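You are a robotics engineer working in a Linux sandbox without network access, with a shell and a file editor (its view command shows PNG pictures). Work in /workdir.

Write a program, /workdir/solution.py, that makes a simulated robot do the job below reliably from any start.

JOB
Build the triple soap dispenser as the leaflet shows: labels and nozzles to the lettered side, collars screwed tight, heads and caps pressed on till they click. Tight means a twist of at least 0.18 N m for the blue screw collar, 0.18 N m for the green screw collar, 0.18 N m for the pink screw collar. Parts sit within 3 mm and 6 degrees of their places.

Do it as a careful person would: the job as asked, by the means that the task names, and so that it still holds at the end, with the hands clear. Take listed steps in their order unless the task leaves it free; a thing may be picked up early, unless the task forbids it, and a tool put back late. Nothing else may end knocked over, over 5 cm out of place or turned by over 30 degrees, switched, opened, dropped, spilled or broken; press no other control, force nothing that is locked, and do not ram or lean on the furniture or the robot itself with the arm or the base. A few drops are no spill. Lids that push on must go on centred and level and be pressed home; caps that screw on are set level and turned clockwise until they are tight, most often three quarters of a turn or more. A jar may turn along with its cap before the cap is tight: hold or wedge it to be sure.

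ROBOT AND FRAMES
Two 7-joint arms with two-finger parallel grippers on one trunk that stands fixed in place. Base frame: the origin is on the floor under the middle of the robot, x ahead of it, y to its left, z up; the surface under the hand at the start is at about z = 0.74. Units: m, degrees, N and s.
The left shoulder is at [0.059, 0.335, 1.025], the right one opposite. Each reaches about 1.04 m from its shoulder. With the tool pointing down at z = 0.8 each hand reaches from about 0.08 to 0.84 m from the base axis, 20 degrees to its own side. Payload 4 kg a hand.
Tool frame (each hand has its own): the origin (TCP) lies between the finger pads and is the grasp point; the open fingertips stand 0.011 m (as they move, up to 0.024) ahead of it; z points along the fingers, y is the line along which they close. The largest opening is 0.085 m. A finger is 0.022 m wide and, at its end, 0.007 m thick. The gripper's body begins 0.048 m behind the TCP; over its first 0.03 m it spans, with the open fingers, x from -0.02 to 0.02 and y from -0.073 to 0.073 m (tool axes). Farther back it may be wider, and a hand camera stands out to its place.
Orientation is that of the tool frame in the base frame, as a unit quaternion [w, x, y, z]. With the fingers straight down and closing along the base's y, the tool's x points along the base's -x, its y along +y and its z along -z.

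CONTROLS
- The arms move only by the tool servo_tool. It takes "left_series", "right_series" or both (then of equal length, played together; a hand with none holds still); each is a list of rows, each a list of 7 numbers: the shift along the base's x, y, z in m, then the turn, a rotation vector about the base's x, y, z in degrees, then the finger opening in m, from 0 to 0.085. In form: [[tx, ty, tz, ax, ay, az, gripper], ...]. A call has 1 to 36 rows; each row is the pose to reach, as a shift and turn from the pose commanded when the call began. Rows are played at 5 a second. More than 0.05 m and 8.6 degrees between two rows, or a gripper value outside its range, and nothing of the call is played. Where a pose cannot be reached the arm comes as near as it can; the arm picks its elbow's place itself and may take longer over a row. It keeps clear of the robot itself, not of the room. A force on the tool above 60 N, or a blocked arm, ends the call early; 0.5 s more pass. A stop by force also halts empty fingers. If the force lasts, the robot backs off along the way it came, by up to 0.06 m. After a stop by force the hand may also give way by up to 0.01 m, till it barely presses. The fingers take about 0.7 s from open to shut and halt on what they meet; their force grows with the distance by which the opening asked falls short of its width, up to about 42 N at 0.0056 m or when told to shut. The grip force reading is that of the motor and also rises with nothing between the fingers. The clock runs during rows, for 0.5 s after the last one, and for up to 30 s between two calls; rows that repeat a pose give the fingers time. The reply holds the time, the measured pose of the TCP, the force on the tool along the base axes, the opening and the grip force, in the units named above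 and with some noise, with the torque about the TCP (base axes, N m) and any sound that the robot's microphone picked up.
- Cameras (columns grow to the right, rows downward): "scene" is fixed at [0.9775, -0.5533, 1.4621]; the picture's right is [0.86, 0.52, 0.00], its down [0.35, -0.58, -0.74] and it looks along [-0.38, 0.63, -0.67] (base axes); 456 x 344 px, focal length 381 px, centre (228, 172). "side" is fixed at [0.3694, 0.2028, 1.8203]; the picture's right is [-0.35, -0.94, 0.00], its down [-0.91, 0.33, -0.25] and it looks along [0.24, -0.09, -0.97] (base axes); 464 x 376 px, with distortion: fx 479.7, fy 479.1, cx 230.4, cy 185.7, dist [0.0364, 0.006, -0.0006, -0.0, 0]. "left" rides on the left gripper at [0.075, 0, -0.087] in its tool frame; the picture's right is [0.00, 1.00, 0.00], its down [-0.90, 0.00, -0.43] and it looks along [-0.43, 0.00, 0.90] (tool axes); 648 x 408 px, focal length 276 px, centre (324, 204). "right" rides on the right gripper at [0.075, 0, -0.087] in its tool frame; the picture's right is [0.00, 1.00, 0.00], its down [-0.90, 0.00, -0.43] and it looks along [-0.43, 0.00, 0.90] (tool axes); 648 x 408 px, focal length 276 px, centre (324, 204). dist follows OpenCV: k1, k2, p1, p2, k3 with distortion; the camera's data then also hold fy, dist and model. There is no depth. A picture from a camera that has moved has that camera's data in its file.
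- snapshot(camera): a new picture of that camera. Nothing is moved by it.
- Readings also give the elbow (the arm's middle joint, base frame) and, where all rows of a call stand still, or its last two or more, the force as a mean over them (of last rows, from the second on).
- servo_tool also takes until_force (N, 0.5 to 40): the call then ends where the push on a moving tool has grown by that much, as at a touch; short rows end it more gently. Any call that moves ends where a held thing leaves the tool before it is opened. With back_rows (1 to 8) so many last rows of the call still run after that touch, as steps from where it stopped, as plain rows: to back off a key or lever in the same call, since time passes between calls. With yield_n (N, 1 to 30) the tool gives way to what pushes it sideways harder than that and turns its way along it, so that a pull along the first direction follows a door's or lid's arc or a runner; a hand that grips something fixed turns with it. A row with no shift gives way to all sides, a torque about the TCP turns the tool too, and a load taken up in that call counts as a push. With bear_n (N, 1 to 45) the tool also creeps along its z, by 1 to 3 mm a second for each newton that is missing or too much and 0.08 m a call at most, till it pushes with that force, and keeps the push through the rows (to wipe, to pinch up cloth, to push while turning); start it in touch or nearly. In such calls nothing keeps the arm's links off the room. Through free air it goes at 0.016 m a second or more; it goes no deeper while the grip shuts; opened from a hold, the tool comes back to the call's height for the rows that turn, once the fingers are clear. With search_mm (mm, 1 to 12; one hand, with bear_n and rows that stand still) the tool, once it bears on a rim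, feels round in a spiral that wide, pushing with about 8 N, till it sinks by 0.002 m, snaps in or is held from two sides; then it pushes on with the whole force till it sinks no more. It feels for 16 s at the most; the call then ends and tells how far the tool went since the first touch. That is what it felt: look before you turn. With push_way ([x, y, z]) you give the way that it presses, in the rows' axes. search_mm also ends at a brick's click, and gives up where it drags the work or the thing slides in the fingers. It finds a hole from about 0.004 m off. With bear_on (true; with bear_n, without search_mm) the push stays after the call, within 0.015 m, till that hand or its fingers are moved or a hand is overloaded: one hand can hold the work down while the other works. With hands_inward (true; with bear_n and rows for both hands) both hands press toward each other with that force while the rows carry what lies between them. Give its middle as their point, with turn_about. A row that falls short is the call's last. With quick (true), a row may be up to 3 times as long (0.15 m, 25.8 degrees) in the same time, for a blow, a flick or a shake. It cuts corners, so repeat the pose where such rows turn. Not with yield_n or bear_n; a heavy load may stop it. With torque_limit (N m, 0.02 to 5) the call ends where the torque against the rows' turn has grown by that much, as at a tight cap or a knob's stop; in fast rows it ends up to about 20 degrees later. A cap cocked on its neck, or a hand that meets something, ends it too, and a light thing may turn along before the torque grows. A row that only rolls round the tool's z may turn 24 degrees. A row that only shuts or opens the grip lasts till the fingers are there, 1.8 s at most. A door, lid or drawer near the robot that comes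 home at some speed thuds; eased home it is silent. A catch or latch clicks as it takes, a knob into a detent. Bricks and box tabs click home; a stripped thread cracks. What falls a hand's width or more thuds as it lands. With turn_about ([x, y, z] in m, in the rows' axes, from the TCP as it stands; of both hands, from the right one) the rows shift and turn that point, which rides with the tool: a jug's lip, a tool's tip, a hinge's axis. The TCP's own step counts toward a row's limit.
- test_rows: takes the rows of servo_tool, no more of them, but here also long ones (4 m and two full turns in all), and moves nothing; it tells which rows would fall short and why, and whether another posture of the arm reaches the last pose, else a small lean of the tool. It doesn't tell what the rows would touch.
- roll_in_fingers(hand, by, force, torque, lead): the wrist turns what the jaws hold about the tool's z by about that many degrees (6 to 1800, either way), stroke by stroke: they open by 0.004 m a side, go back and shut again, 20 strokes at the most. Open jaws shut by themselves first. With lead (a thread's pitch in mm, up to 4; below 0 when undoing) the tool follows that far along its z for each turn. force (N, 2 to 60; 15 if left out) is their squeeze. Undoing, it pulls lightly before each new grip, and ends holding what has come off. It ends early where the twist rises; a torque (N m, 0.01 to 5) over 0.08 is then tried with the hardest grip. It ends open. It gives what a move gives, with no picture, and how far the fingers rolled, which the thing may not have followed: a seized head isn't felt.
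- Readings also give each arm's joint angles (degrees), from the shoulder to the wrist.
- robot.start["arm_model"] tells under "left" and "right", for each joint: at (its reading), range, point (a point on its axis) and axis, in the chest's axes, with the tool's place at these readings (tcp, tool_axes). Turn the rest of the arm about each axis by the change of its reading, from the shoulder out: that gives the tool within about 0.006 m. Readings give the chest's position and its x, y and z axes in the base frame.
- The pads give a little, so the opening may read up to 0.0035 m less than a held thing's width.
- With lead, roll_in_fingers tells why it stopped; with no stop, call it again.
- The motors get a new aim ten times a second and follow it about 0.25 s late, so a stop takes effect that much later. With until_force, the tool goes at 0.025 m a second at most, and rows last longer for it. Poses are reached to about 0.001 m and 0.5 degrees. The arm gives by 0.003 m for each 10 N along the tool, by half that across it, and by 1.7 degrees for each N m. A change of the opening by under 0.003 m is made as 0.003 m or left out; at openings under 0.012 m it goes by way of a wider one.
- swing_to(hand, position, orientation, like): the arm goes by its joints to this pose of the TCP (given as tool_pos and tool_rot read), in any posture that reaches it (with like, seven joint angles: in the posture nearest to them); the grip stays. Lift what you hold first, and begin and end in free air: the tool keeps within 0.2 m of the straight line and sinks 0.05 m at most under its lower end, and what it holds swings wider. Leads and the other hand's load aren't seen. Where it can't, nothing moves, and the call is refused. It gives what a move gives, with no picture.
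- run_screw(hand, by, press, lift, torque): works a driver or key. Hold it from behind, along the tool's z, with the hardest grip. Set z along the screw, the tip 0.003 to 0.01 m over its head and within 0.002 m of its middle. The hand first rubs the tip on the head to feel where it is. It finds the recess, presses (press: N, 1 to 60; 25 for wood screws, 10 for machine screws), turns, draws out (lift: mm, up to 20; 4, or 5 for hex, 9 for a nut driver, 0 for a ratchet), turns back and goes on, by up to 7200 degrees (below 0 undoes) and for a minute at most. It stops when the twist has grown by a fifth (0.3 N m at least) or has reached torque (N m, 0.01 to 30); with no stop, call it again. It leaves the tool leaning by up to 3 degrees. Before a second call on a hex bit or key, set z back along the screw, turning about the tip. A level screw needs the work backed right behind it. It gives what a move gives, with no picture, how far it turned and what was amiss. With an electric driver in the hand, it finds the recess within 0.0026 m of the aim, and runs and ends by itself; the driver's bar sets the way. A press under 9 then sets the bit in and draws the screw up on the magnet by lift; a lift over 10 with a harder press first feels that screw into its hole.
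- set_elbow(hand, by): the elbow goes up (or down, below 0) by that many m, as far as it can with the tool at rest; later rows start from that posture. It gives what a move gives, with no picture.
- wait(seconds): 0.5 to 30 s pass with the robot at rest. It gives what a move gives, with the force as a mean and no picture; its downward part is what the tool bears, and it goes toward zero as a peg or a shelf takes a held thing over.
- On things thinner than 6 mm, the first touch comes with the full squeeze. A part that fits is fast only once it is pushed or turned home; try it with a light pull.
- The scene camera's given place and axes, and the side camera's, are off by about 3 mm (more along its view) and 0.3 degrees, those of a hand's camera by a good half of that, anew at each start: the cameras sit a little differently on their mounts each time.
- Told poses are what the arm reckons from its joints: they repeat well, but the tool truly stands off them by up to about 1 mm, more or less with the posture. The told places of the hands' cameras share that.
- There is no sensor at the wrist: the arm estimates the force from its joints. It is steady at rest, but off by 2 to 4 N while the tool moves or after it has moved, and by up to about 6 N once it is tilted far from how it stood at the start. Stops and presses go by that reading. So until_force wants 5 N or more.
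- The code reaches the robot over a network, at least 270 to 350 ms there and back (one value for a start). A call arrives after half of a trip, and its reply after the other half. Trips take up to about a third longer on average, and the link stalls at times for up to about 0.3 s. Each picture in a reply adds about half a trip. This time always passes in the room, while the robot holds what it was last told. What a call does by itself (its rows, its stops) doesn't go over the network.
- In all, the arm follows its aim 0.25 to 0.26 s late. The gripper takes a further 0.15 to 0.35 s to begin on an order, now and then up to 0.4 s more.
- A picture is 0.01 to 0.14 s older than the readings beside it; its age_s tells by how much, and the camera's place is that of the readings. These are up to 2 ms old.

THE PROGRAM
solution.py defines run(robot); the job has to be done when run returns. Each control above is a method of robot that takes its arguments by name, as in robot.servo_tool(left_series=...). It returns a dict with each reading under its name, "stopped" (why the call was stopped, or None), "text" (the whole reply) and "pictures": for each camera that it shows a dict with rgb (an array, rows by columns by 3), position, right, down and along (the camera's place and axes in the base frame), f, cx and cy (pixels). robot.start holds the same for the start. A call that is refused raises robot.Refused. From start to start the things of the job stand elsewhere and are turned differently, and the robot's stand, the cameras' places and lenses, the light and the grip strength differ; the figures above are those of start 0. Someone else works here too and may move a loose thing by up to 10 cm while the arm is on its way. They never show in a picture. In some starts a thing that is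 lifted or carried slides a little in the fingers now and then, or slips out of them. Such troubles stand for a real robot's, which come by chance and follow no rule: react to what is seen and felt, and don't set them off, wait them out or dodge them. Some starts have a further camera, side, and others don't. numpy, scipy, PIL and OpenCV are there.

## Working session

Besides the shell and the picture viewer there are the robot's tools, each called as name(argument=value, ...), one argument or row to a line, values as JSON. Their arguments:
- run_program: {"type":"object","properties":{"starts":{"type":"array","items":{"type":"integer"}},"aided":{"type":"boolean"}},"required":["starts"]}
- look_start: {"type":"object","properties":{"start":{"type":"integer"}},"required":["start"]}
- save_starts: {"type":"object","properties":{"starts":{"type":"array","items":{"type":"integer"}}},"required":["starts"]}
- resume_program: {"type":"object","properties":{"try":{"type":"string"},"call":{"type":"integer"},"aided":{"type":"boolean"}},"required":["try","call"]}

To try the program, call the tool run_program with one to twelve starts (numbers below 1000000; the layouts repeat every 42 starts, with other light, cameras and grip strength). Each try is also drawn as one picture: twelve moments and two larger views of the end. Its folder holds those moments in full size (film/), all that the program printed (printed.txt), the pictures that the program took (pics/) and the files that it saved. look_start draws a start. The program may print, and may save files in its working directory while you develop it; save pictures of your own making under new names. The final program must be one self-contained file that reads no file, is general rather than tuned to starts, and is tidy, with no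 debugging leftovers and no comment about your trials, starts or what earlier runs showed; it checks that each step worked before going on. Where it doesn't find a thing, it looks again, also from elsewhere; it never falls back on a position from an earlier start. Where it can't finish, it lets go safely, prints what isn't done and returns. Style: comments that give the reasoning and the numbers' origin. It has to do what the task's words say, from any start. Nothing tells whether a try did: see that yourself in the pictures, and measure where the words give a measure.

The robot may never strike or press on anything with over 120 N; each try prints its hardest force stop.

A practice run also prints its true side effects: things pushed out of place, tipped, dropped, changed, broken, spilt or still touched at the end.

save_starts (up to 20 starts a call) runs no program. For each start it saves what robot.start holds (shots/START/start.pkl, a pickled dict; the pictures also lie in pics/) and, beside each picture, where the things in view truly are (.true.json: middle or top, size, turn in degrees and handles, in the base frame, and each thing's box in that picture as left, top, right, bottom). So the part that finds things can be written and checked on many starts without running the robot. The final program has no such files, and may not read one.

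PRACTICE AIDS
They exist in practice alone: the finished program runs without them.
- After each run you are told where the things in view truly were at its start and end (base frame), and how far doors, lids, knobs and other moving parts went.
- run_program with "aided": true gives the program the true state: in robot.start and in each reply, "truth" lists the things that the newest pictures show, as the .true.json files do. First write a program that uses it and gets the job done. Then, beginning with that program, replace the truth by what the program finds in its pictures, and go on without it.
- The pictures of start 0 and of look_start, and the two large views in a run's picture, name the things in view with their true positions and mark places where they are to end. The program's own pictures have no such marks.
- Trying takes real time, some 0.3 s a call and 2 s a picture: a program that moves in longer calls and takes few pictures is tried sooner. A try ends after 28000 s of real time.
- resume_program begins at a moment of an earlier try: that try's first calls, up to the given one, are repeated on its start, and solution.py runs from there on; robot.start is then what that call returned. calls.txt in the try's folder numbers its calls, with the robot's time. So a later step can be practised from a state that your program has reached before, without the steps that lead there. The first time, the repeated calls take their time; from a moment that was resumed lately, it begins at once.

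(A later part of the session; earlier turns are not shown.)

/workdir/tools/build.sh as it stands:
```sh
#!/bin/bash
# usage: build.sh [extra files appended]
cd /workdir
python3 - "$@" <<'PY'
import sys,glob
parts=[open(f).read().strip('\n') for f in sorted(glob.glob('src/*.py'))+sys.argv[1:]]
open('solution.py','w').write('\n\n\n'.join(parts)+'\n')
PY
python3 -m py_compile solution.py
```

```bash
cd /workdir && sed -n 1,260p src/j_job.py
```

```text
# ------------------------------------------------------------------------------------------------
# The job
# ------------------------------------------------------------------------------------------------

class Step:
    """One part to fit: its foot goes to `x` and `z` in the stand's frame, centred on the `host`
    below it if there is one. It may first meet something `entry` higher, has passed every rim once
    it is `inside` higher, and rests `proud` higher until it is pressed. All in mm, as felt with the parts."""

    def __init__(self, name, kind, colour, x, z, entry, inside, proud=0.0, host=None):
        self.name, self.kind, self.colour, self.host = name, kind, colour, host
        self.x, self.z, self.entry, self.inside, self.proud = np.divide((x, z, entry, inside, proud), 1e3)
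        self.plan = None        # by which a part was put in
        self.done = False


def leaflet_steps():
    pockets = list(zip(COLOURS, POCKETS))
    return ([Step(f"{colour} bottle", BOTTLE, colour, x, 8, 22, 10) for colour, x in pockets]
            + [Step("yoke", YOKE, "slate", 0, 93.5, 27, 4.5)]
            + [Step(f"{side} cap", CAP, "black", x, 101.5, 12, 5.2, 1.7) for side, x in zip(("left", "right"), POSTS)]
            + [Step(f"{colour} bottle's insert", INSERT, "white", x, 42.5, 78, 5, host=BOTTLE) for colour, x in pockets]
            + [Step(f"{colour} collar", COLLAR, colour, x, 113.8, 49, 4, host=BOTTLE) for colour, x in pockets]
            + [Step(f"{colour} head", HEAD, colour, x, 152, 11, 6, 1.2, host=COLLAR) for colour, x in pockets])


# Where to try next when a part lands on a rim: mm along the tool's level x and y and, for a bottle,
# degrees. The fits leave 0.7 mm and 3 degrees of play, and depth along the camera's view (x) is seen worst.
RETRIES = ((0, 0, 0), (0, 0, 3.5), (0, 0, -3.5), (0.8, 0, 0), (-0.8, 0, 0), (0, 0.8, 0), (0, -0.8, 0),
           (1.6, 0.6, 0), (-1.6, -0.6, 0), (1.6, -0.6, 0), (-1.6, 0.6, 0))
PITCH = 0.003       # of the collar's thread, which is two turns long
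TIGHT = 0.3         # N m; the job asks for 0.18, and the fingers slip at 0.5 or more
MIDDLE = (0.5, 0.0)         # where both arms reach best
ATTEMPTS = 16       # for each step; turning a fallen part the right way up takes up to three of them
DETOUR = {0: 0, 30: 4, 55: 30, 82: 15, 90: 15, 180: 30}      # the cost of putting a part aside at this lean


class Job:
    def __init__(self, robot):
        self.bench, self.steps = Bench(robot), leaflet_steps()
        self.setbacks = (Setback, robot.Refused, ValueError, cv2.error)     # the last two: a fit was left without data
        self.upset = False      # whether the hands have yet to come clear after a setback
        self.in_hand = None     # the plan by which the load goes into its place, while that holds good

    def host_of(self, step):
        pocket = carry(self.bench.stand.pose, (step.x, 0, 0))
        return min((part for part in self.bench.fitted if part.kind is step.host),
                   key=lambda part: length(part.pose[:2, 3] - pocket[:2]))

    def place_of(self, step):
        place = self.bench.stand.pose @ frame((step.x, 0, step.z))
        if step.host:
            place[:2, 3] = self.host_of(step).pose[:2, 3]
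        return place

    def persist(self, action):
        """Repeats the action till it tells that it is done."""
        for _ in range(ATTEMPTS):
            try:
                if self.upset:
                    self.recover()
                if action():
                    return
            except self.setbacks as why:
                print(f"Setback: {why}")
                self.upset = True
                self.bench.in_doubt |= isinstance(why, Surprise)
        raise Stuck("it went wrong too often")

    def to_do(self):
        return [step for step in self.steps if not step.done]

    def advance(self):
        """Gets the next step done, or else one move nearer to that."""
        bench = self.bench
        if not any(arm.load for arm in bench.arms):
            for part in bench.missing():
                bench.find(part)
        if bench.in_doubt:
            self.review()
        step = self.to_do()[0]
        if not step.plan:
            self.bring(step)
        if step.plan:
            self.secure(step)
            step.done = True
        return step.done

    def review(self):
        """Finds the build again. Till the yoke is on, a knock can also wedge a bottle in its pocket."""
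        views = self.bench.find_build()
        for step in self.steps:
            if step.plan and not self.bench.yoked and self.bench.askew(step.plan.part, views):
                self.take_back(step)
        self.bench.in_doubt = False

    @staticmethod
    def as_held(arm):
        return [Plan(0, arm.load, arm, inverse(arm.grip), arm.opening)]

    def bring(self, step):
        """Takes a part, unless one is in hand, to its place or to where it can be taken better."""
        bench = self.bench
        arm = next((arm for arm in bench.arms if arm.load), None)
        if arm:
            plan = self.in_hand and arm.holds(arm.load.kind) and self.direct(step, self.as_held(arm))
            plan, self.in_hand = plan or self.aside_at_once(self.as_held(arm)), plan
        else:
            bench.find_front(bench.stand)
            plan, direct = self.choose(step)
            if not plan:
                return self.drag(self.parts_for(step)[0])
            self.take(plan)
            self.in_hand = plan if direct else None
        if self.in_hand:
            self.put(step, plan)
        else:
            self.set_down(plan)

    def recover(self):
        """Ends with the hands above the parts, holding nothing but a load that is still there."""
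        bench = self.bench
        for arm in bench.arms:
            arm.call("wait", seconds=1.0)       # fingers that have lost their load take 0.7 s to shut
            if arm.load and arm.width < 0.003:
                bench.lose(arm.load, arm.pose[:3, 3])
                arm.load = None
            elif not arm.load and arm.opening == 0 and arm.width > 0.003:
                arm.set_fingers(arm.width + 0.008)
            if not arm.load:
                with contextlib.suppress(Setback):      # travelling checks the height again
                    bench.withdraw(arm)
        self.upset = False

    # -- choosing --------------------------------------------------------------------------------

    def takings(self, part, lean=0, cloud=None, thorough=False):
        """The ways to take a part so that it can be brought to this lean. Odd holds are tried only if
        the usual ones are poor."""
        arms, cloud = self.bench.arms, self.bench.cloud(part) if cloud is None else cloud
        usual = standing_holds(part.kind) if (part.stands and not lean) or part.kind.flats else fallen_holds(part, lean)
        plans = takings(arms, part, usual, cloud)
        if thorough and not part.kind.flats and all(plan.cost > 9 for plan in plans):
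            plans += takings(arms, part, fallen_holds(part, lean, cramped=True), cloud)
        return plans

    def direct(self, step, plans):
        """The best of the plans that leads into the step's place, turned any way that looks the same."""
        ends = [self.place_of(step) @ upright(0, 0, 0, yaw) for yaw in range(0, 360, step.kind.period or 15)]
        return plans and best_plan(plans, lambda hold: ends, self.bench.cloud(plans[0].part), step.entry + 0.04)

    def open_spots(self, part, count=5):
        """Places near the middle of the table with the most room round them, and far enough from its
        edges for a round part to roll a little."""
        xy = Ground((0.3, -0.45, 0.75, 0.45), 0.02).xy.reshape(-1, 2)
        xy = xy[self.bench.room.free(xy) > part.kind.size + 0.04]
        room = KDTree(self.bench.cloud(part)[:, :2]).query(xy)[0] - part.kind.size
        worth = np.where(room > 0.005, np.minimum(room, 0.08) - 0.15 * np.linalg.norm(xy - MIDDLE, axis=1), -np.inf)
        spots = []
        while len(spots) < count and worth.max(initial=-np.inf) > -np.inf:
            spots.append(xy[worth.argmax()])
            worth[np.linalg.norm(xy - spots[-1], axis=1) < 0.1] = -np.inf
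        return spots

    def aside(self, plans, lean, wanted=lambda end: True):
        """The best of the plans that leads to an open spot, with the part at this lean."""
        if not plans:
            return None
        part, spots = plans[0].part, self.open_spots(plans[0].part)
        plan = best_plan(plans, lambda hold: [resting(part.kind, hold, lean, xy, yaw) for xy in spots for yaw in range(0, 360, 30)],
                         self.bench.cloud(part), 0.06, wanted)
        if plan:
            plan.cost += DETOUR[lean]
        return plan

    def aside_at_once(self, plans):
        plan = cheapest(self.aside(plans, lean) for lean in plans[0].part.kind.rests)
        if not plan:
            raise Stuck(f"there is no room to put the {plans[0].part.name} down")
        return plan

    def onward(self, step, part, limit):
        """The best way to put the part aside such that the next grip gets it further for under `limit`."""
        costs, best = {}, None

        def helps(end):
            there, lean = part.at(end), lean_of(end)
            key = (*np.round(there.middle[:2], 2), *np.round(end[:2, 2], 1), round(yaw_of(end) / 20) if part.kind.period else 0)
            if key not in costs:
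                plans = self.takings(there, 90 if lean > 135 else 0, self.bench.cloud(part))
                plan = self.direct(step, plans) if part.stands or part.kind is INSERT else cheapest(plans)
                costs[key] = plan.cost if plan else math.inf
            return costs[key] < limit

        for lean in part.kind.rests:
            if not best or best.cost > DETOUR[lean] + 3:
                best = cheapest([best, self.aside(self.takings(part, lean, thorough=True), lean, helps if part.stands or lean > 45 else lambda end: True)])
        return best

    def parts_for(self, step):
        return [part for part in self.bench.loose if (part.kind, part.colour) == (step.kind, step.colour)]

    def choose(self, step):
        """A plan, if there is one, and whether it leads into the step's place. Where no one grip suits both ends, or the
        part has fallen over, it leads to an open spot; where no grip reaches, it makes room."""
        bench, parts = self.bench, self.parts_for(step)
        if step.kind is BOTTLE and parts[0].stands:
            bench.find_front(parts[0])
        plan = cheapest(self.direct(step, self.takings(part)) for part in parts if part.stands or part.kind is INSERT)
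        if plan:
            return plan, True
        plan = cheapest(self.onward(step, part, 9) for part in parts) or cheapest(self.onward(step, part, math.inf) for part in parts)
        for other in sorted(bench.loose, key=lambda other: length(other.middle - parts[0].middle))[1:4]:
            if not plan and not other.racked and length(other.middle - parts[0].middle) < other.kind.size + 0.1:
                plan = cheapest(self.aside(self.takings(other, lean), lean) for lean in other.kind.rests)
        return plan, False

    # -- taking and setting down -----------------------------------------------------------------

    def take(self, plan):
        bench, arm, part, kind = self.bench, plan.arm, plan.part, plan.part.kind
        log("TAKE", part.name, arm.side, "cost", round(plan.cost, 1), "tilt", round(tool_tilt(part.pose @ plan.hold)), round(tool_tilt(plan.end @ plan.hold)), "lean", round(lean_of(part.pose)), round(lean_of(plan.end)), "roll", round(arm.roll(part.pose @ plan.hold)), round(arm.roll(plan.end @ plan.hold)))
        arm.opening = plan.opening
        bench.travel(arm, shifted(part.pose @ plan.hold, z=0.1))
        for height, reach in ((0.035, 0.005), (0.0, 0.003)):
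            view = arm.look()
            bench.take_stock(view)
            if bench.missing():
                raise Setback(f"the {bench.missing()[0].name} is not where it was")
            bench.insist_on(part, [view], reach)
            for other in bench.loose:
                if height and other is not part and length(other.middle - part.middle) < 0.13:
                    bench.refit(other, [view])
            if clearance(part.pose @ plan.hold, plan.opening, bench.cloud(part)) < 0.001:
                raise Setback(f"there is less room round the {part.name} than it seemed")
            arm.descend(arm.above(part.pose @ plan.hold, height), within=0.002 if height else 0.001)
        arm.set_fingers(0)
        if not arm.holds(kind):
            arm.shunned.append(arm.pose)
            bench.lose(part)
            raise Setback(f"the fingers did not close on the {part.name}")
        arm.load, part.racked = part, False
        arm.grip = arm.seat = squared(inverse(arm.pose) @ part.pose, kind)

    def let_go(self, arm):
        part, arm.load = arm.load, None
        arm.set_fingers(part.kind.width + 0.008)

    def set_down(self, plan):
        """It may settle or roll as it is let go, so it is then looked for anew."""
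        bench, arm, tool = self.bench, plan.arm, plan.end @ inverse(plan.arm.grip)
        bench.travel(arm, shifted(tool, z=0.03), low=True)
        arm.descend(shifted(tool, z=0.02))
        arm.feel_to(shifted(tool, z=-0.001), force=7, step=0.005)
        log("SET DOWN", round((arm.pose[2, 3] - tool[2, 3]) * 1e3, 1))
        self.let_go(arm)
        bench.lose(plan.part, carry(plan.end, plan.part.kind.middle))
        arm.move(arm.pose @ frame((0, 0, -0.025)), step=0.01, within=0.006)
        bench.withdraw(arm)
```

```bash
cd /workdir && sed -n 261,500p src/j_job.py; cat dev/trace.py
```

```text
    def touch(self, arm, tool):
        """Sets the shut fingertips on something at about this pose; gives the force read before that."""
        self.bench.call_on(arm)
        arm.opening = 0.0
        self.bench.travel(arm, shifted(tool, z=0.03))
        arm.descend(shifted(tool, z=0.008))
        idle = arm.force
        if not arm.feel_to(shifted(tool, z=-0.008), force=6, step=0.004):
            raise Setback("the fingertips met nothing")
        return idle

    def drag(self, part):
        """Draws a part that no grip reaches 6 cm into the open: the pads take hold of it better than
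        the table does. It is then looked for anew."""
        bench, points, options = self.bench, part.cloud, []
        top = points[np.argmax(points[:, 2] - 0.2 * np.linalg.norm((points - part.middle)[:, :2], axis=1))]

        def gap(shift):
            return min([bench.room.free((points + shift)[:, :2]).min(), 0.05]
                       + [other.kind.shape.distance(carry(inverse(other.pose), points + shift)).min() for other in bench.standing(part)])

        for shift in (0.06 * heading(way) for way in range(0, 360, 30)):
            gaps = [gap(share * shift) for share in np.linspace(0, 1, 5)]
            if min(gaps) > min(gaps[0], 0.004) - 0.002 and not part.racked:
                cost, arm, tool = best_touch(bench.arms, top, bench.cloud(part), shift)
                options.append((cost - 200 * gaps[-1] + 50 * length((top + shift)[:2] - MIDDLE), arm, tool, shift))
        cost, arm, tool, shift = min(options, key=lambda option: option[0], default=(math.inf, None, None, None))
        try:
            if cost == math.inf:
                raise Setback(f"no grip reaches the {part.name}")
            log("DRAG", part.name, arm.side, round(tool_tilt(tool)), np.round(part.middle, 3), np.round(shift, 3))
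            self.touch(arm, tool)
            arm.play(arm.path([shifted(arm.pose, *shift)], 0.006), bear_n=9, push_way=[0, 0, -1])
            bench.withdraw(arm)
        finally:
            bench.lose(part)

    # -- fitting ---------------------------------------------------------------------------------

    def measure_place(self, step, views, reach):
        """A host stands within a millimetre of its pocket's middle."""
        self.bench.measure_build(views, reach)
        if step.host:
            host = self.host_of(step)
            host.pose = frame((*carry(self.bench.stand.pose, (step.x, 0, 0))[:2], host.pose[2, 3]), host.pose[:3, :3])
            self.bench.refit(host, views, 0.002)

    def put(self, step, plan):
        """Sets the load into its place, presses it home if it snaps, and lets go."""
        bench, arm, part = self.bench, plan.arm, plan.part
        spin = upright(0, 0, 0, yaw_of(plan.end) - yaw_of(self.place_of(step)))

        def seated(above=0.0):
            return shifted(self.place_of(step) @ spin @ inverse(arm.grip), z=above)

        bench.travel(arm, seated(step.entry + 0.035), low=True)
        views = [arm.look()]
        bench.measure_load(arm, views[-1])
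        self.measure_place(step, views, 0.005)
        if part.kind in (BOTTLE, YOKE):     # they hide their own place
            outline = np.array([(x, y, 0.001) for x in np.linspace(-1, 1, 7) * part.kind.shape.radius * 0.7 for y in (-0.024, 0, 0.024)])
            views += bench.look_at(carry(self.place_of(step) @ frame((0, 0, step.entry + 0.002)), outline))
            bench.measure_load(arm, views[-1])
            self.measure_place(step, views, 0.003)
            bench.travel(arm, seated(step.entry + 0.035), low=True)
        arm.clicked = False
        for x, y, yaw in RETRIES:
            if arm.pose[2, 3] > seated(step.entry + 0.016)[2, 3]:
                arm.descend(seated(step.entry + 0.012))
            views = views[-2:] + [arm.look()]
            bench.measure_load(arm, views[-1])
            self.measure_place(step, views, 0.002)
            shift = turn((0, 0, tool_yaw(arm.pose))) @ (x / 1e3, y / 1e3, 0)
            aim = nudge(np.array([*shift, 0, 0, yaw * (part.kind is BOTTLE)]), self.place_of(step)[:3, 3]) @ seated()
            arm.move(shifted(aim, z=step.entry + 0.004), step=0.01, within=0.0004)
            log("aim", np.round((arm.pose[:3, 3] - aim[:3, 3])[:2] * 1e3, 1), np.round(turn_between(aim, arm.pose), 1))
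            idle = arm.force
            touched = arm.feel_to(shifted(aim, z=-0.01), force=8, step=0.004)
            log("TOUCH", x, round((arm.pose[2, 3] - aim[2, 3] - step.proud) * 1e3, 1), np.round((arm.pose[:3, 3] - aim[:3, 3])[:2] * 1e3, 1), np.round(arm.force - idle, 1))
            if not arm.holds(part.kind):
                raise Setback(f"the {part.name} has slipped in the fingers")
            if touched and arm.pose[2, 3] - aim[2, 3] < step.inside:
                break
            arm.rise(aim[2, 3] + step.entry + 0.008)
        else:
            self.in_hand = None
            arm.shunned.append(arm.pose)
            raise Surprise(f"the {part.name} does not go in")
        if step.proud:
            arm.press((14, 18, 22, 26, 30), idle)       # from 26 to 30 N on, it slides in the fingers
        self.let_go(arm)
        part.pose, step.plan = self.place_of(step) @ spin, plan
        bench.loose.remove(part)
        bench.fitted.append(part)

    def take_back(self, step):
        """Counts the step's part as loose again."""
        self.bench.fitted.remove(step.plan.part)
        self.bench.loose.append(step.plan.part)
        step.plan, step.done, self.in_hand = None, False, None

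    def check_fitted(self, step):
        """Sees that the part has stayed in its place. The yoke hardly shows against the stand, but was
        felt to go down over pins and necks, which it cannot leave. A head cannot be turned after its click."""
        bench, arm, part = self.bench, step.plan.arm, step.plan.part
        bench.withdraw(arm)
        view = arm.look()
        bench.measure_build([view], 0.002)
        if part.kind is not YOKE and not bench.confirm(part, [view]) and not bench.confirm(part, bench.look_round(part.middle, 0.02)):
            self.take_back(step)
            bench.lose(part)
            raise Setback(f"the {part.name} has not stayed in its place")
        log("FITTED", part.name, np.round((part.pose - self.place_of(step))[:2, 3] * 1e3, 1), round(wrap(yaw_of(part.pose) - yaw_of(self.place_of(step)), part.kind.period or 1), 1), arm.clicked)
        if part.kind is HEAD and not arm.clicked and abs(wrap(yaw_of(part.pose) - yaw_of(bench.stand.pose))) > 3:
            self.take_back(step)
            raise Setback(f"the {part.name} has turned")

    def secure(self, step):
        self.check_fitted(step)
        if step.proud and not step.plan.arm.clicked:
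            self.press_on_top(step.plan)
            self.check_fitted(step)
        if step.kind is COLLAR:
            self.screw(step)

    def press_on_top(self, plan):
        arm, part = plan.arm, plan.part
        cost, _, tool = best_touch([arm], carry(part.pose, (0, 0, part.kind.shape.height)), self.bench.cloud(part))
        if cost == math.inf:
            raise Stuck(f"the fingertips cannot get at the top of the {part.name}")
        log("TOP", round(tool_tilt(tool)))
        arm.press((14, 22, 28, 34, 40, 45), self.touch(arm, tool))
        if not arm.clicked:
            raise Setback(f"the {part.name} has not clicked")

    def stroke_for(self, collar):
        """The arm and the holds, 8 degrees apart, of the best clockwise stroke round the collar. Far
        from the shoulder only a tilted tool reaches, and only over part of the circle."""
        cloud = nearby(self.bench.cloud(collar), carry(collar.pose, (0, 0, 0)))
        low, best = shifted(collar.pose, z=-2 * PITCH), (-math.inf, None, None)
        for arm, tilt in itertools.product(self.bench.arms, (0, 10, -10, 20, -20, 30, -30)):
            start = arm.bearing(collar.pose[:3, 3]) - yaw_of(collar.pose) + arm.sign * 160 + 144
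            holds = [tool_on(COLLAR, start - 8 * k, tilt) for k in range(37)]
            free = [arm.reaches(low @ hold) and arm.reaches(shifted(low @ hold, z=0.07)) and arm.stretch(low @ hold) > 0.32
                    and clearance(low @ hold, COLLAR.width + 0.002, cloud) > 0.0008 for hold in holds]
            for first, count in itertools.product(range(37), range(8, 26)):
                if first + count <= 37 and all(free[first:first + count]):
                    worth = count - abs(tilt) / 2.5 - abs(first + count / 2 - 18) / 4 - 10 * abs(arm.stretch(low @ holds[first]) - 0.52)
                    best = max(best, (worth, arm, holds[first:first + count]), key=lambda entry: entry[0])
        if not best[1]:
            raise Stuck(f"no grip can turn the {collar.name}")
        return best[1:]

    def stroke(self, arm, collar, holds, way):
        """Grips the collar, turns it along the holds (way 1) or back (way -1), and lets go. Gives the
        angle and the last twist, counted from the reading of the open hand."""
        holds, idle = holds[::way], arm.twist
        arm.move(shifted(arm.pose, z=0.004), shifted(collar.pose @ holds[0], z=0.004), collar.pose @ holds[0], within=0.001, if_needed=True)
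        arm.set_fingers(0)
        if not arm.holds(COLLAR):
            raise Setback(f"the fingers did not close on the {collar.name}")
        # The tool follows the lead with half a millimetre of push; the last two holds are kept for tightening.
        poses = [shifted(collar.pose @ hold, z=-0.0005 - way * PITCH * 8 * k / 360) for k, hold in enumerate(holds[:-2])]
        stopped = arm.play(poses[1:] + poses[-1:], torque_limit=TIGHT if way > 0 else 1.5)["stopped"]
        angle = wrap(tool_yaw(poses[0]) - tool_yaw(arm.pose) - 150 * way) + 150 * way
        # The hand springs back from that stop, so the collar is tightened by plain steps of 3 degrees.
        for _ in range(8):
            if way > 0 and (stopped or arm.twist - idle > TIGHT / 2) and arm.twist - idle < 1.5 * TIGHT:
                arm.play([nudge(np.array([0, 0, 0, 0, 0, -3.0]), collar.pose[:3, 3]) @ arm.pose] * 2)
        loaded = arm.twist
        arm.set_fingers(COLLAR.width + 0.008)
        collar.pose = shifted(collar.pose, z=-PITCH * angle / 360)
        log("stroke", round(angle), bool(stopped), idle, loaded, arm.twist, round((arm.pose[2, 3] - poses[0][2, 3]) * 1e3, 1))
        return angle, loaded - arm.twist

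    def screw(self, step):
        """The collar is tight after about 720 degrees. If it stops well before that it is cocked, and
        if it goes on much longer the thread has not taken: then it is undone and set on anew."""
        bench, collar = self.bench, step.plan.part
        arm, holds = self.stroke_for(collar)
        log("SCREW", arm.side, len(holds), "tilt", round(180 - lean_of(holds[0])), "roll", round(arm.roll(collar.pose @ holds[0])))
        arm.opening = COLLAR.width + 0.008
        bench.travel(arm, shifted(collar.pose @ holds[0], z=0.07))
        view = arm.look()
        bench.measure_build([view], 0.004)
        bench.refit(collar, [view], 0.002)
        arm.descend(collar.pose @ holds[0])

        def turned():
            return (self.place_of(step)[2, 3] - collar.pose[2, 3]) / PITCH * 360

        while turned() < 1150:
            angle, twist = self.stroke(arm, collar, holds, 1)
            if twist >= TIGHT and (turned() > 660 or angle < 20):       # an early stop is tried with a fresh grip
                break
        log("TIGHT", round(turned()))
        if 400 < turned() < 1150:
            return bench.withdraw(arm)
        while turned() > -60:
            if self.stroke(arm, collar, holds, -1)[0] > -20:
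                raise Stuck(f"the {collar.name} is jammed")
        collar.pose[2, 3] = self.place_of(step)[2, 3]
        self.take_back(step)
        raise Setback(f"the {collar.name} did not run down its thread")

    def stand_down(self):
        """Puts down what is still held, if need be on whatever is below, and takes the hands away."""
        for arm in self.bench.arms:
            with contextlib.suppress(Stuck, *self.setbacks):
                if arm.load:
                    self.set_down(self.aside_at_once(self.as_held(arm)))
            with contextlib.suppress(*self.setbacks):
                if arm.load:
                    arm.feel_to(shifted(arm.pose, z=TABLE - arm.pose[2, 3]), force=7)
                    self.let_go(arm)
                self.bench.withdraw(arm)
                arm.park()


def run(robot):
    job = Job(robot)
    try:
        job.persist(job.bench.survey)
        while job.to_do():
            job.persist(job.advance)
        print("The dispenser is built.")
    except Stuck as why:
        print(f"Stopped, because {why}. Not done: {', '.join(step.name for step in job.to_do())}.")
    finally:
        job.stand_down()
import pickle, sys, time, traceback
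_T={'log':open('log.txt','w'),'n':0,'job':None,'pics':open('views.pkl','wb')}
def log(*a):
    j=_T['job']; t=j.bench.arms[0].readings.get('time_s',0) if j else 0
    _T['log'].write(f"{t:6.0f} "+' '.join(map(str,a))+'\n'); _T['log'].flush()
_print=print
def print(*a):
    log('PRINT',*a)
    if 'Not done' in a[0]: _print(*a)
_init=Job.__init__
def _newinit(self,robot):
    _init(self,robot); _T['job']=self
Job.__init__=_newinit
def _look(self):
    self.call('wait',seconds=0.5); r=self.robot.snapshot(camera=self.side); p=r['pictures'][self.side]
    self.view=View(p,self); b=_T['job'].bench
    f=sys._getframe(1); tag=f.f_code.co_name
    d={k:v for k,v in p.items() if k!='rgb'}
    d.update(png=cv2.imencode('.png',np.asarray(p['rgb']))[1].tobytes(),tool=self.pose,side=self.side,width=self.width,tag=tag,n=_T['n'],mount=self.mount.copy(),truth=r.get('truth'),
             load=(self.load.name,self.load.colour,self.grip.copy()) if self.load else None,
             parts=[(q.name,q.colour,q.pose.copy(),q in b.fitted) for q in b.standing()])
    pickle.dump(d,_T['pics']); _T['pics'].flush()
    extra=''
    if self.load and r.get('truth'):
        K=self.load.kind; key={BOTTLE:'bottle',YOKE:'yoke p',CAP:'lock',INSERT:'insert',COLLAR:'collar',HEAD:'head'}[K]
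        c=carry(self.pose@self.grip,(0,-0.012*(K is HEAD),K.shape.height/2))
        ts=[t for t in r['truth'] if key in t['name']]
        if ts:
            t=min(ts,key=lambda t:length(c-t['centre']))
            extra=f"true-held {np.round((t['centre']-c)@self.pose[:3,:3]*1e3,1)} tilt {t['tilt']} yaw {wrap(t['yaw']-yaw_of(self.pose@self.grip),K.period) if K.period else 0:.0f}"
    if tag=='take' and r.get('truth'):
        q=f.f_locals['part']; c=carry(q.pose,(0,-0.012*(q.kind is HEAD),q.kind.shape.height/2))
        t=min(r['truth'],key=lambda t:length(c-t['centre']))
        if not q.stands or t['tilt']>1: extra=f"true-lying {np.round((t['centre']-c)*1e3,1)} tilt {t['tilt']} / {lean_of(q.pose):.0f}"
    log('#',_T['n'],self.side,tag,extra); _T['n']+=1
    return self.view
Arm.look=_look
_call=Arm.call
def _newcall(self,control,**a):
    r=_call(self,control,**a)
    odd=[l[:150] for l in r['text'].split('\n') if l and not l.startswith(('left_','right_','chest','time','left joints','right joints','stops so far'))]
    if odd and not('until_force' in a and len(odd)==1 and 'heard' not in odd[0] and 'changed by as much' in odd[0]): log('  reply',control,[k for k in a if 'series' not in k],odd)
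    j=r.get(self.side+'_joint angles'); e=r.get(self.side+'_elbow')
    if j and (j[1]<-5 or e[1]>.58 or 'short' in r['text'] or control=='set_elbow'): log('  posture',self.side,j,e)
    return r
Arm.call=_newcall
_run=run
def run(robot):
    t0=time.process_time()
    try: _run(robot)
    except Exception as e: log(traceback.format_exc()); _print('CRASH',repr(e))
    log('END cpu',round(time.process_time()-t0))
    _print('t',_T['job'].bench.arms[0].readings['time_s'],'fitted',len(_T['job'].bench.fitted)-1)
```

```bash
cd /workdir && cp -r src src_v5 && tools/build.sh dev/trace.py && wc -l solution.py && cat tools/odd.py && cat tools/planall.py | head -50
```

```text
2302 solution.py
import sys,re,glob
# compact list of unusual events; one line per TAKE
for f in sorted(glob.glob(f'/workdir/runs/{sys.argv[1]}/log.txt')):
    print('==',f.split('/')[-2]); take=''; ev=[]; seen=False; nb=0
    def flush():
        global ev
        m=re.search(r'lean (\d+) (\d+)',take)
        if ev or (m and m.groups()!=('0','0')): print(re.sub(' +',' ',take).replace('TAKE ','').replace('cost ','c').replace('tilt ','t').replace(' lean 0 0','').split(' roll')[0],'|',' '.join(ev)[:330])
        ev=[]
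    for l in open(f):
        l=l.rstrip()
        if ' TAKE ' in l: flush(); take=l; seen=False; nb=0; continue
        if 'PRINT' in l and 'left the tool' not in l and 'is built' not in l: ev.append('['+l.split('PRINT ')[1].replace('Setback: ','')[:70]+']')
        if 'TESTDROP' in l: ev.append('TD')
        if ' DRAG ' in l: ev.append('DRAG')
        m=re.search(r'FOUND (.*) \[.*\] (\d+)',l)
        if m: ev.append('F:'+m.group(1).split()[-1][:3]+m.group(2))
        if ' TOP ' in l: ev.append('TOP'+l.split()[-1]); nb=0
        if ' bear ' in l:
            nb+=1
            if l.split()[2]=='6' and (nb>3 or 'False' in l): ev.append(f'b{nb-1}'+'x'*('False' in l))
        m=re.search(r'TIGHT (\S+)',l)
        if m and not 670<int(m.group(1))<760: ev.append('turn'+m.group(1))
        m=re.search(r'FITTED .* (\S+) \w+$',l)
        if m and abs(float(m.group(1)))>2.5: ev.append('yaw'+m.group(1))
        if 'Error' in l: ev.append(l[:80])
        if '  reply' in l:
            if 'left the tool' in l: ev.append('DROP@'+l.split()[0]+('(thud)' if 'thud' in l else ''))
            elif 'blocked' in l or 'force on the tool was' in l: ev.append('BLOCKED@'+l.split()[0])
            elif 'heard: snap' not in l and 'torque_limit' not in l and 'bear_n' not in l and 'thud' not in l: ev.append(re.sub(' +',' ',l)[:150])
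        m=re.search(r'# (\d+) .*true-held \[([^\]]*)\] tilt (\d+) yaw (-?\d+)',l)
        if m and not seen:
            v=[float(x) for x in m.group(2).split()]
            if max(map(abs,v))>2.9 or int(m.group(3))>2 or abs(int(m.group(4)))>3: ev.append(f'#{m.group(1)}{v}t{m.group(3)}y{m.group(4)}'.replace(' ','')); seen=True
        m=re.search(r'# (\d+) .*true-lying \[([^\]]*)\] tilt (\d+) / (\d+)',l)
        if m:
            v=[float(x) for x in m.group(2).split()]
            if max(map(abs,v))>2.9 or abs(int(m.group(3))-int(m.group(4)))>5: ev.append(f'L#{m.group(1)}{v}t{m.group(3)}'.replace(' ',''))
        m=re.search(r'TOUCH \S+ (-?[\d.]+)',l)
        if m and abs(float(m.group(1)))>1.9: ev.append('T'+m.group(1))
    flush()
import sys; sys.path.insert(0,'/workdir/tools')
from lib import *
import lib
class Rob:
    Refused=KeyError
    def __init__(s,st): s.start=st
class Rm:
    cloud=np.zeros((0,3))
    def __init__(s,front): s.front=front
    def inside(s,xy): return np.minimum(xy[...,0]-s.front,xy[...,1]+.7)
    def free(s,xy): return np.minimum(np.minimum(xy[...,0]-s.front,s.front+.44-xy[...,0]),.65-abs(xy[...,1]))
def job_for(s):
    job=Job(Rob(start(s))); b=job.bench; P=parts_from_truth(truth(s))
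    b.stand.pose=P['stand'].pose; b.stand.front_known=True; b.rack.pose=P['rack'].pose; b.trestle.pose=P['trestle'].pose; n={}
    for p in b.loose:
        k=p.name
        if k in('cap','insert'): n[k]=n.get(k,-1)+1; k+=str(n[k])
        p.pose=P[k].pose; p.front_known=True
    b.room=Rm(min(p.cloud[:,0].min() for p in b.standing())-.02)
    return job
def desc(plan):
    p=plan.part; return f"{p.name} {plan.arm.side[0]} c{plan.cost:.0f} t{tool_tilt(p.pose@plan.hold):.0f}>{tool_tilt(plan.end@plan.hold):.0f} l{lean_of(p.pose):.0f}>{lean_of(plan.end):.0f}"
if __name__=='__main__':
  for s in map(int,sys.argv[1:]):
    job=job_for(s); b=job.bench; out=[]; t=time.time()
    try:
      for step in job.steps:
        for _ in range(4):
            plan,direct=job.choose(step); p=plan.part
            if not direct or plan.cost>6: out.append(('' if direct else 'ASIDE ')+desc(plan))
            p.pose=plan.end; p.racked=False
            if direct: b.loose.remove(p); b.fitted.append(p); break
        else: out.append('LOOP')
        if p.kind is COLLAR: job.stroke_for(p); p.pose=shifted(p.pose,z=-.0053)
    except Stuck as e: out.append('STUCK '+str(e))
    if out: print(s,f'{time.time()-t:.0f}s','; '.join(out))
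```

run_program(
  starts=[131,127],
)

```text
start 131: the program ran to its end; ended at 1361 s after 661 calls; force stops 0; side effects: none; picture: runs/036_start131/film.png
truly, at the start (base frame, m): dispenser stand middle [0.563, 0.109, 0.796], turned -82.0 degrees; blue dispenser bottle middle [0.687, 0.108, 0.796], turned 159.0 degrees; pump insert middle [0.605, -0.13, 0.812], turned -116.0 degrees; green dispenser bottle middle [0.399, 0.339, 0.796], turned -18.0 degrees; pump insert middle [0.583, -0.175, 0.812], turned -116.0 degrees; pink dispenser bottle middle [0.42, 0.168, 0.796], turned -119.0 degrees; pump insert middle [0.561, -0.22, 0.812], turned -116.0 degrees; yoke plate middle [0.535, 0.416, 0.758], turned -100.0 degrees; blue screw collar middle [0.653, -0.338, 0.749], turned -92.0 degrees; blue pump head middle [0.446, -0.316, 0.75], turned 137.0 degrees; green screw collar middle [0.417, -0.036, 0.749], turned 109.0 degrees; green pump head middle [0.666, 0.024, 0.75], turned -132.0 degrees; pink screw collar middle [0.423, -0.126, 0.749], turned 174.0 degrees; pink pump head middle [0.396, 0.072, 0.75], turned -162.0 degrees; lock cap middle [0.692, 0.191, 0.749], turned 99.0 degrees; lock cap middle [0.701, 0.512, 0.749], turned 62.0 degrees
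truly, at the end (base frame, m): dispenser stand middle [0.564, 0.109, 0.796], turned -82.0 degrees; blue dispenser bottle middle [0.554, 0.176, 0.804], turned -82.0 degrees; pump insert middle [0.554, 0.176, 0.843], turned -99.0 degrees; green dispenser bottle middle [0.564, 0.109, 0.804], turned -83.0 degrees; pump insert middle [0.563, 0.108, 0.843], turned -85.0 degrees; pink dispenser bottle middle [0.574, 0.041, 0.804], turned -82.0 degrees; pump insert middle [0.573, 0.04, 0.843], turned -98.0 degrees; yoke plate middle [0.564, 0.109, 0.838], turned -82.0 degrees; blue screw collar middle [0.554, 0.176, 0.857], turned -35.0 degrees; blue pump head middle [0.542, 0.175, 0.902], turned -81.0 degrees; green screw collar middle [0.564, 0.109, 0.857], turned 117.0 degrees; green pump head middle [0.552, 0.107, 0.902], turned -82.0 degrees; pink screw collar middle [0.574, 0.041, 0.857], turned -174.0 degrees; pink pump head middle [0.562, 0.039, 0.902], turned -82.0 degrees; lock cap middle [0.547, 0.222, 0.851], turned 92.0 degrees; lock cap middle [0.58, -0.004, 0.851], turned 83.0 degrees
t 1360.6 fitted 15

start 127: the program ran to its end; ended at 1171 s after 584 calls; force stops 0; side effects: none; picture: runs/036_start127/film.png
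truly, at the start (base frame, m): dispenser stand middle [0.516, 0.01, 0.796], turned 103.0 degrees; blue dispenser bottle middle [0.339, 0.266, 0.796], turned -65.0 degrees; pump insert middle [0.545, -0.306, 0.812], turned -101.0 degrees; green dispenser bottle middle [0.62, 0.341, 0.796], turned 77.0 degrees; pump insert middle [0.536, -0.355, 0.812], turned -101.0 degrees; pink dispenser bottle middle [0.376, 0.145, 0.796], turned 87.0 degrees; pump insert middle [0.527, -0.404, 0.812], turned -101.0 degrees; yoke plate middle [0.475, 0.313, 0.758], turned -87.0 degrees; blue screw collar middle [0.42, -0.332, 0.749], turned -1.0 degrees; blue pump head middle [0.379, -0.109, 0.75], turned 65.0 degrees; green screw collar middle [0.398, -0.441, 0.749], turned -131.0 degrees; green pump head middle [0.381, -0.22, 0.75], turned -158.0 degrees; pink screw collar middle [0.468, -0.181, 0.749], turned 74.0 degrees; pink pump head middle [0.744, -0.217, 0.75], turned 67.0 degrees; lock cap middle [0.381, -0.05, 0.749], turned -108.0 degrees; lock cap middle [0.398, 0.438, 0.749], turned 123.0 degrees
truly, at the end (base frame, m): dispenser stand middle [0.516, 0.01, 0.796], turned 103.0 degrees; blue dispenser bottle middle [0.531, -0.056, 0.804], turned 102.0 degrees; pump insert middle [0.532, -0.056, 0.843], turned -78.0 degrees; green dispenser bottle middle [0.517, 0.01, 0.804], turned 103.0 degrees; pump insert middle [0.516, 0.01, 0.843], turned -62.0 degrees; pink dispenser bottle middle [0.501, 0.077, 0.804], turned 101.0 degrees; pump insert middle [0.501, 0.076, 0.843], turned -14.0 degrees; yoke plate middle [0.516, 0.01, 0.838], turned -77.0 degrees; blue screw collar middle [0.531, -0.056, 0.857], turned -31.0 degrees; blue pump head middle [0.543, -0.053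, 0.902], turned 103.0 degrees; green screw collar middle [0.517, 0.01, 0.857], turned -101.0 degrees; green pump head middle [0.528, 0.013, 0.902], turned 103.0 degrees; pink screw collar middle [0.501, 0.077, 0.857], turned 86.0 degrees; pink pump head middle [0.513, 0.079, 0.902], turned 103.0 degrees; lock cap middle [0.542, -0.101, 0.851], turned -135.0 degrees; lock cap middle [0.49, 0.122, 0.851], turned 75.0 degrees
t 1170.9 fitted 15
```

```bash
cd /workdir && python3 tools/odd.py '036_*' | cut -c1-420; grep -n "lean \|build" runs/036_start131/log.txt | grep -v TAKE | head -40
```

```text
== 036_start127
 101 blue bottle right c1.6 t-10 -10 |  115 reply set_elbow ['hand', 'by'] ['right hand out of reach, approached as far as the arm can: row 1']
 313 cap right c2.7 t0 0 | b5
 1001 blue head left c1.2 t0 0 | b3
 1050 green head left c1.6 t0 0 | b5
== 036_start131
 155 green bottle left c0.7 t0 0 | yaw-2.8
 305 cap left c2.7 t0 0 |  317 reply set_elbow ['hand', 'by'] ['left hand out of reach, approached as far as the arm can: row 1'] T6.0 b4
 372 cap left c5.5 t20 20 |  384 reply set_elbow ['hand', 'by'] ['left hand out of reach, approached as far as the arm can: row 1'] [the cap is not where it was] F:cap0 DRAG F:cap0
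 462 cap left c7.3 t20 20 | [something is in the way of the hand]
 510 cap left c10.3 t-30 -30 | [something is in the way of the hand]
 1178 blue head right c3.1 t-20 -20 | b4
 1300 pink head left c1.4 t0 0 | b4
67:   130 build [-0.7  0.3 -0.1] 0.79 109 [0.14 0.16 0.15]
71:   134 build [ 0.1 -0.2  0. ] 0.85 198 [0.11 0.13 0.11]
75:   143 build [-0.2 -0.2 -0.2] 0.82 292 [0.08 0.08 0.08]
79:   155 build [ 0.2 -0.   0.3] 0.78 159 [0.1  0.09 0.09]
91:   181 build [-0.1 -0.  -0. ] 0.75 131 [0.13 0.15 0.1 ]
95:   185 build [ 0.2  0.1 -0.1] 0.8 274 [0.09 0.1  0.08]
99:   195 build [-0.2  0.  -0.1] 0.76 402 [0.07 0.07 0.05]
103:   206 build [0.1 0.1 0.1] 0.74 207 [0.07 0.09 0.06]
116:   231 build [-0.5 -0.5  0. ] 0.75 96 [0.16 0.19 0.11]
120:   236 build [-0.   0.2 -0. ] 0.74 225 [0.11 0.1  0.08]
124:   244 build [ 0.   0.  -0.1] 0.69 301 [0.1  0.09 0.07]
128:   256 build [-0.  -0.3 -0.3] 0.75 146 [0.12 0.11 0.11]
140:   283 build [0.2 0.6 0. ] 0.8 66 [0.12 0.09 0.12]
144:   287 build [-0.1  0.1  0.3] 0.81 225 [0.06 0.05 0.07]
148:   293 build [-0.  -0.1 -0.1] 0.77 282 [0.05 0.05 0.06]
152:   305 build [0.2 0.3 0.1] 0.68 223 [0.07 0.09 0.06]
164:   338 build [ 0.5 -1.4  0.2] 0.68 115 [0.11 0.14 0.12]
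166:   342 build [-0.   0.1 -0.1] 0.69 200 [0.11 0.1  0.1 ]
170:   351 build [-0.   0.2  0.1] 0.73 286 [0.1  0.09 0.09]
180:   372 build [-0.1 -0.5 -0.1] 0.72 227 [0.08 0.08 0.06]
227:   510 build [-0.2  1.1  0.1] 0.67 958 [0.04 0.04 0.03]
228:   510 build [-0.2  1.1  0.1] 0.67 958 [0.04 0.04 0.03]
229:   510 build [-0.2  1.1  6.1] 0.66 958 [0.04 0.04 0.03]
230:   510 build [6.3 1.1 6.1] 0.67 958 [0.04 0.04 0.03]
231:   510 build [-0.3  1.1  9.1] 0.67 959 [0.04 0.04 0.03]
232:   510 build [ 6.3 -5.4  0.1] 0.67 958 [0.04 0.04 0.03]
233:   510 build [-1.6  0.6  1.6] 0.23 926 [0.1  0.05 0.09]
234:   510 build [-0.2 -5.4  6.1] 0.66 958 [0.04 0.04 0.03]
235:   510 build [6.3 1.1 9.1] 0.67 958 [0.04 0.04 0.03]
236:   510 build [-6.7 -5.4 -5.9] 0.67 958 [0.04 0.04 0.03]
237:   510 build [-0.   0.8  1.4] 0.22 925 [0.07 0.06 0.07]
238:   510 build [0.6 0.4 1.9] 0.24 976 [0.07 0.06 0.06]
239:   510 build [0.3 0.2 2.8] 0.18 992 [0.07 0.05 0.04]
251:   558 build [-0.1 -0.  -0. ] 0.64 813 [0.04 0.04 0.03]
252:   558 build [-0.1 -0.  -0. ] 0.64 813 [0.04 0.04 0.03]
253:   558 build [-6.6 -0.   6. ] 0.64 814 [0.04 0.04 0.03]
254:   558 build [-0.1 -6.5 -3. ] 0.64 813 [0.04 0.04 0.03]
255:   558 build [-6.6  6.5  3. ] 0.64 813 [0.04 0.04 0.03]
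256:   558 build [-0.1  6.5 -0. ] 0.64 813 [0.04 0.04 0.03]
257:   558 build [-6.6 -6.5 -6. ] 0.64 813 [0.04 0.04 0.03]
```

```bash
cd /workdir && sed -n 181,300p runs/036_start131/log.txt | grep -v " build " | cut -c1-230; cat tools/showviews.py
```

```text
   372 refit cap [ 0.  0. -0.] 0.84 49
   372 FITTED cap [0. 0.] 0.0 True
   372 TAKE cap left cost 5.5 tilt 20 20 lean 0 0 roll 17 96
   372 travel 35 [0.923 0.915 0.916 0.916] 
   384   reply set_elbow ['hand', 'by'] ['left hand out of reach, approached as far as the arm can: row 1']
   384   posture left [-24.0, 42.9, -20.6, 73.8, 27.5, 48.6, 145.3] [0.3179, 0.4511, 1.334]
   385 # 45 left take 
   385 refit cap [-0.3 -0.2 -0. ] 1.0 59
   393 # 46 left take 
   393 GONE cap
   393 PRINT Setback: the cap is not where it was
   400 travel 8 [0.926 0.925 0.921 0.916] 
   404 # 47 left look_at 
   404 sighting cap 0.61 [0.717 0.567 0.75 ]
   404 travel 5 [0.916 0.916 0.916 0.917] 
   408 # 48 left look_at 
   408 travel 7 [0.917 0.917 0.917 0.917] 
   412 # 49 left look_at 
   412 travel 9 [0.917 0.917 0.917 0.917] 
   417 # 50 left look_at 
   417 cap [(1.2, 0.92, 167, 0.88, 4), (1.2, 0.92, 167, 0.88, 4), (0.91, 0.8, 196, 0.87, 175), (0.91, 0.8, 199, 0.88, 174)]
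   417 FOUND cap [0.716 0.567 0.751] 0
   417 DRAG cap left 30 [0.716 0.567 0.751] [-0.   -0.06  0.  ]
   417 travel 10 [0.917 0.917 0.917 0.917] 
   440 travel 9 [0.923 0.922 0.92  0.917] 
   444 # 51 left look_at 
   444 sighting cap 0.66 [0.717 0.511 0.75 ]
   444 travel 5 [0.917 0.918 0.918 0.918] 
   448 # 52 left look_at 
   448 travel 27 [0.918 0.918 0.918 0.916] 
   457 # 53 left look_at 
   457 travel 8 [0.917 0.917 0.916 0.916] 
   462 # 54 left look_at 
   462 cap [(1.26, 0.98, 171, 0.69, 3), (1.26, 0.98, 171, 0.69, 3), (0.84, 0.8, 188, 0.69, 178), (0.83, 0.79, 188, 0.69, 178)]
   462 FOUND cap [0.717 0.51  0.751] 0
   462 TAKE cap left cost 7.3 tilt 20 20 lean 0 0 roll 18 96
   462 travel 36 [0.915 0.915 0.916 0.916] 
   474 # 55 left take 
   474 refit cap [-0.   0.2  0. ] 1.0 59
   478 PRINT Setback: something is in the way of the hand
   483 travel 16 [0.926 0.925 0.922 0.917] 
   491 # 56 left look_at 
   491 travel 32 [0.918 0.918 0.917 0.917] 
   503 # 57 left look_at 
   503 travel 8 [0.917 0.917 0.917 0.917] 
   510 # 58 left look_at 
   510 TAKE cap left cost 10.3 tilt -30 -30 lean 0 0 roll 219 118
   510 travel 13 [0.917 0.916 0.915 0.917] 
   523 # 59 left take 
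   523 refit cap [ 0.  -0.6 -0. ] 0.97 51
   527 PRINT Setback: something is in the way of the hand
   532 travel 15 [0.926 0.925 0.922 0.917] 
   539 # 60 left look_at 
   539 travel 32 [0.918 0.918 0.917 0.917] 
   551 # 61 left look_at 
   551 travel 7 [0.917 0.917 0.917 0.917] 
   558 # 62 left look_at 
   558 TAKE cap left cost 11.4 tilt 20 20 lean 0 0 roll 18 96
   558 travel 21 [0.917 0.917 0.917 0.916] 
   573 # 63 left take 
   573 refit cap [0.2 0.6 0. ] 0.98 59
   580 # 64 left take 
   580 refit cap [ 0.5 -0.1  0. ] 0.98 53
   585 travel 20 [0.9   0.797 0.85  0.919] [[0.71, 0.51], [0.64, 0.24], [0.58, -0.01]]
   594 # 65 left put 
   598 # 66 left put 
   603 aim [-0.2 -0.2] [ 0.1  0.4 -0. ]
   605 TOUCH 0 -0.3 [0.8 0.3] [-0.6  0.7  0.8]
   607 bear 14 [-0.2  0.2] [-4.1  3.3 13.4] 0.3 False
   609   reply servo_tool ['bear_n', 'push_way'] ['heard: snap']
   609 bear 18 [-1.   0.8] [-2.9  3.2 16.4] 1.2 True
   611 bear 6 [-0.7  0.8] [ 2.2 -0.9  4.3] 1.2 True
   616 # 67 left check_fitted 
   616 refit cap [0.  0.1 0. ] 0.41 44
   616 FITTED cap [0.  0.1] 0.0 True
   616 TAKE insert left cost 5.7 tilt -20 -20 lean 0 0 roll 144 138
   616 travel 14 [0.928 0.936 0.947 0.961] 
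   627 # 68 left take 
   627 refit insert [ 0.7  1.  -0. ] 0.67 80
   627 refit insert [0.7 0.6 0. ] 0.89 65
   627 refit insert [ 0.6  1.  -0. ] 0.74 81
   633 # 69 left take 
   633 refit insert [ 0.1 -0.1  0. ] 0.83 74
   638 travel 19 [0.96  0.93  0.882 1.005] [[0.6, -0.12], [0.51, 0.0], [0.55, 0.18]]
   646 # 70 left put 
   650 # 71 left put 
   650 refit blue bottle [-0.8  0.6 -0. ] 0.94 35
   655 aim [ 0.1 -0.2] [ 0.3 -0.1 -0.2]
   661 TOUCH 0 0.5 [ 1.  -0.1] [ 0.  -0.1  1.3]
exec(open('/workdir/tools/lib.py').read())
D=load_run(sys.argv[1]); ims=[]
for n in sys.argv[2:]:
    v=view_of(D[int(n)]); im=overlay(v,(v.parts+v.held)*int(os.environ.get('O',0)),zoom=1)
    ims.append(lab(im,n))
    if os.environ.get('T'): print(n,[(t['name'],t['centre'],t['tilt']) for t in v.truth if os.environ['T'] in t['name']])
cv2.imwrite('/workdir/view/held.png',np.vstack([np.hstack((ims+[0*ims[0]]*3)[k:k+2]) for k in range(0,len(ims),2)]))
```

```bash
cd /workdir && export OMP_NUM_THREADS=1 OPENBLAS_NUM_THREADS=1 && python3 tools/showviews.py 036_start131 45 55 59 63; grep -n "476\|477\|478\|47[3-9]" runs/036_start131/calls.txt | head; ls runs/036_start131; sed -n 1,5p runs/036_start131/calls.txt | cut -c1-300
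```

```text
250:250 474.0 s wait
251:251 474.4 s snapshot
252:252 477.8 s servo_tool
253:253 479.6 s wait
473:473 955.0 s servo_tool
474:474 956.4 s wait
475:475 956.7 s snapshot
476:476 961.3 s servo_tool
477:477 963.5 s servo_tool
478:478 968.4 s servo_tool
calls.txt
film
film.png
log.txt
pics
printed.txt
solution.py
views.pkl
1 1.7 s servo_tool
2 6.2 s swing_to
3 10.9 s servo_tool
4 14.0 s servo_tool
5 15.3 s wait
```

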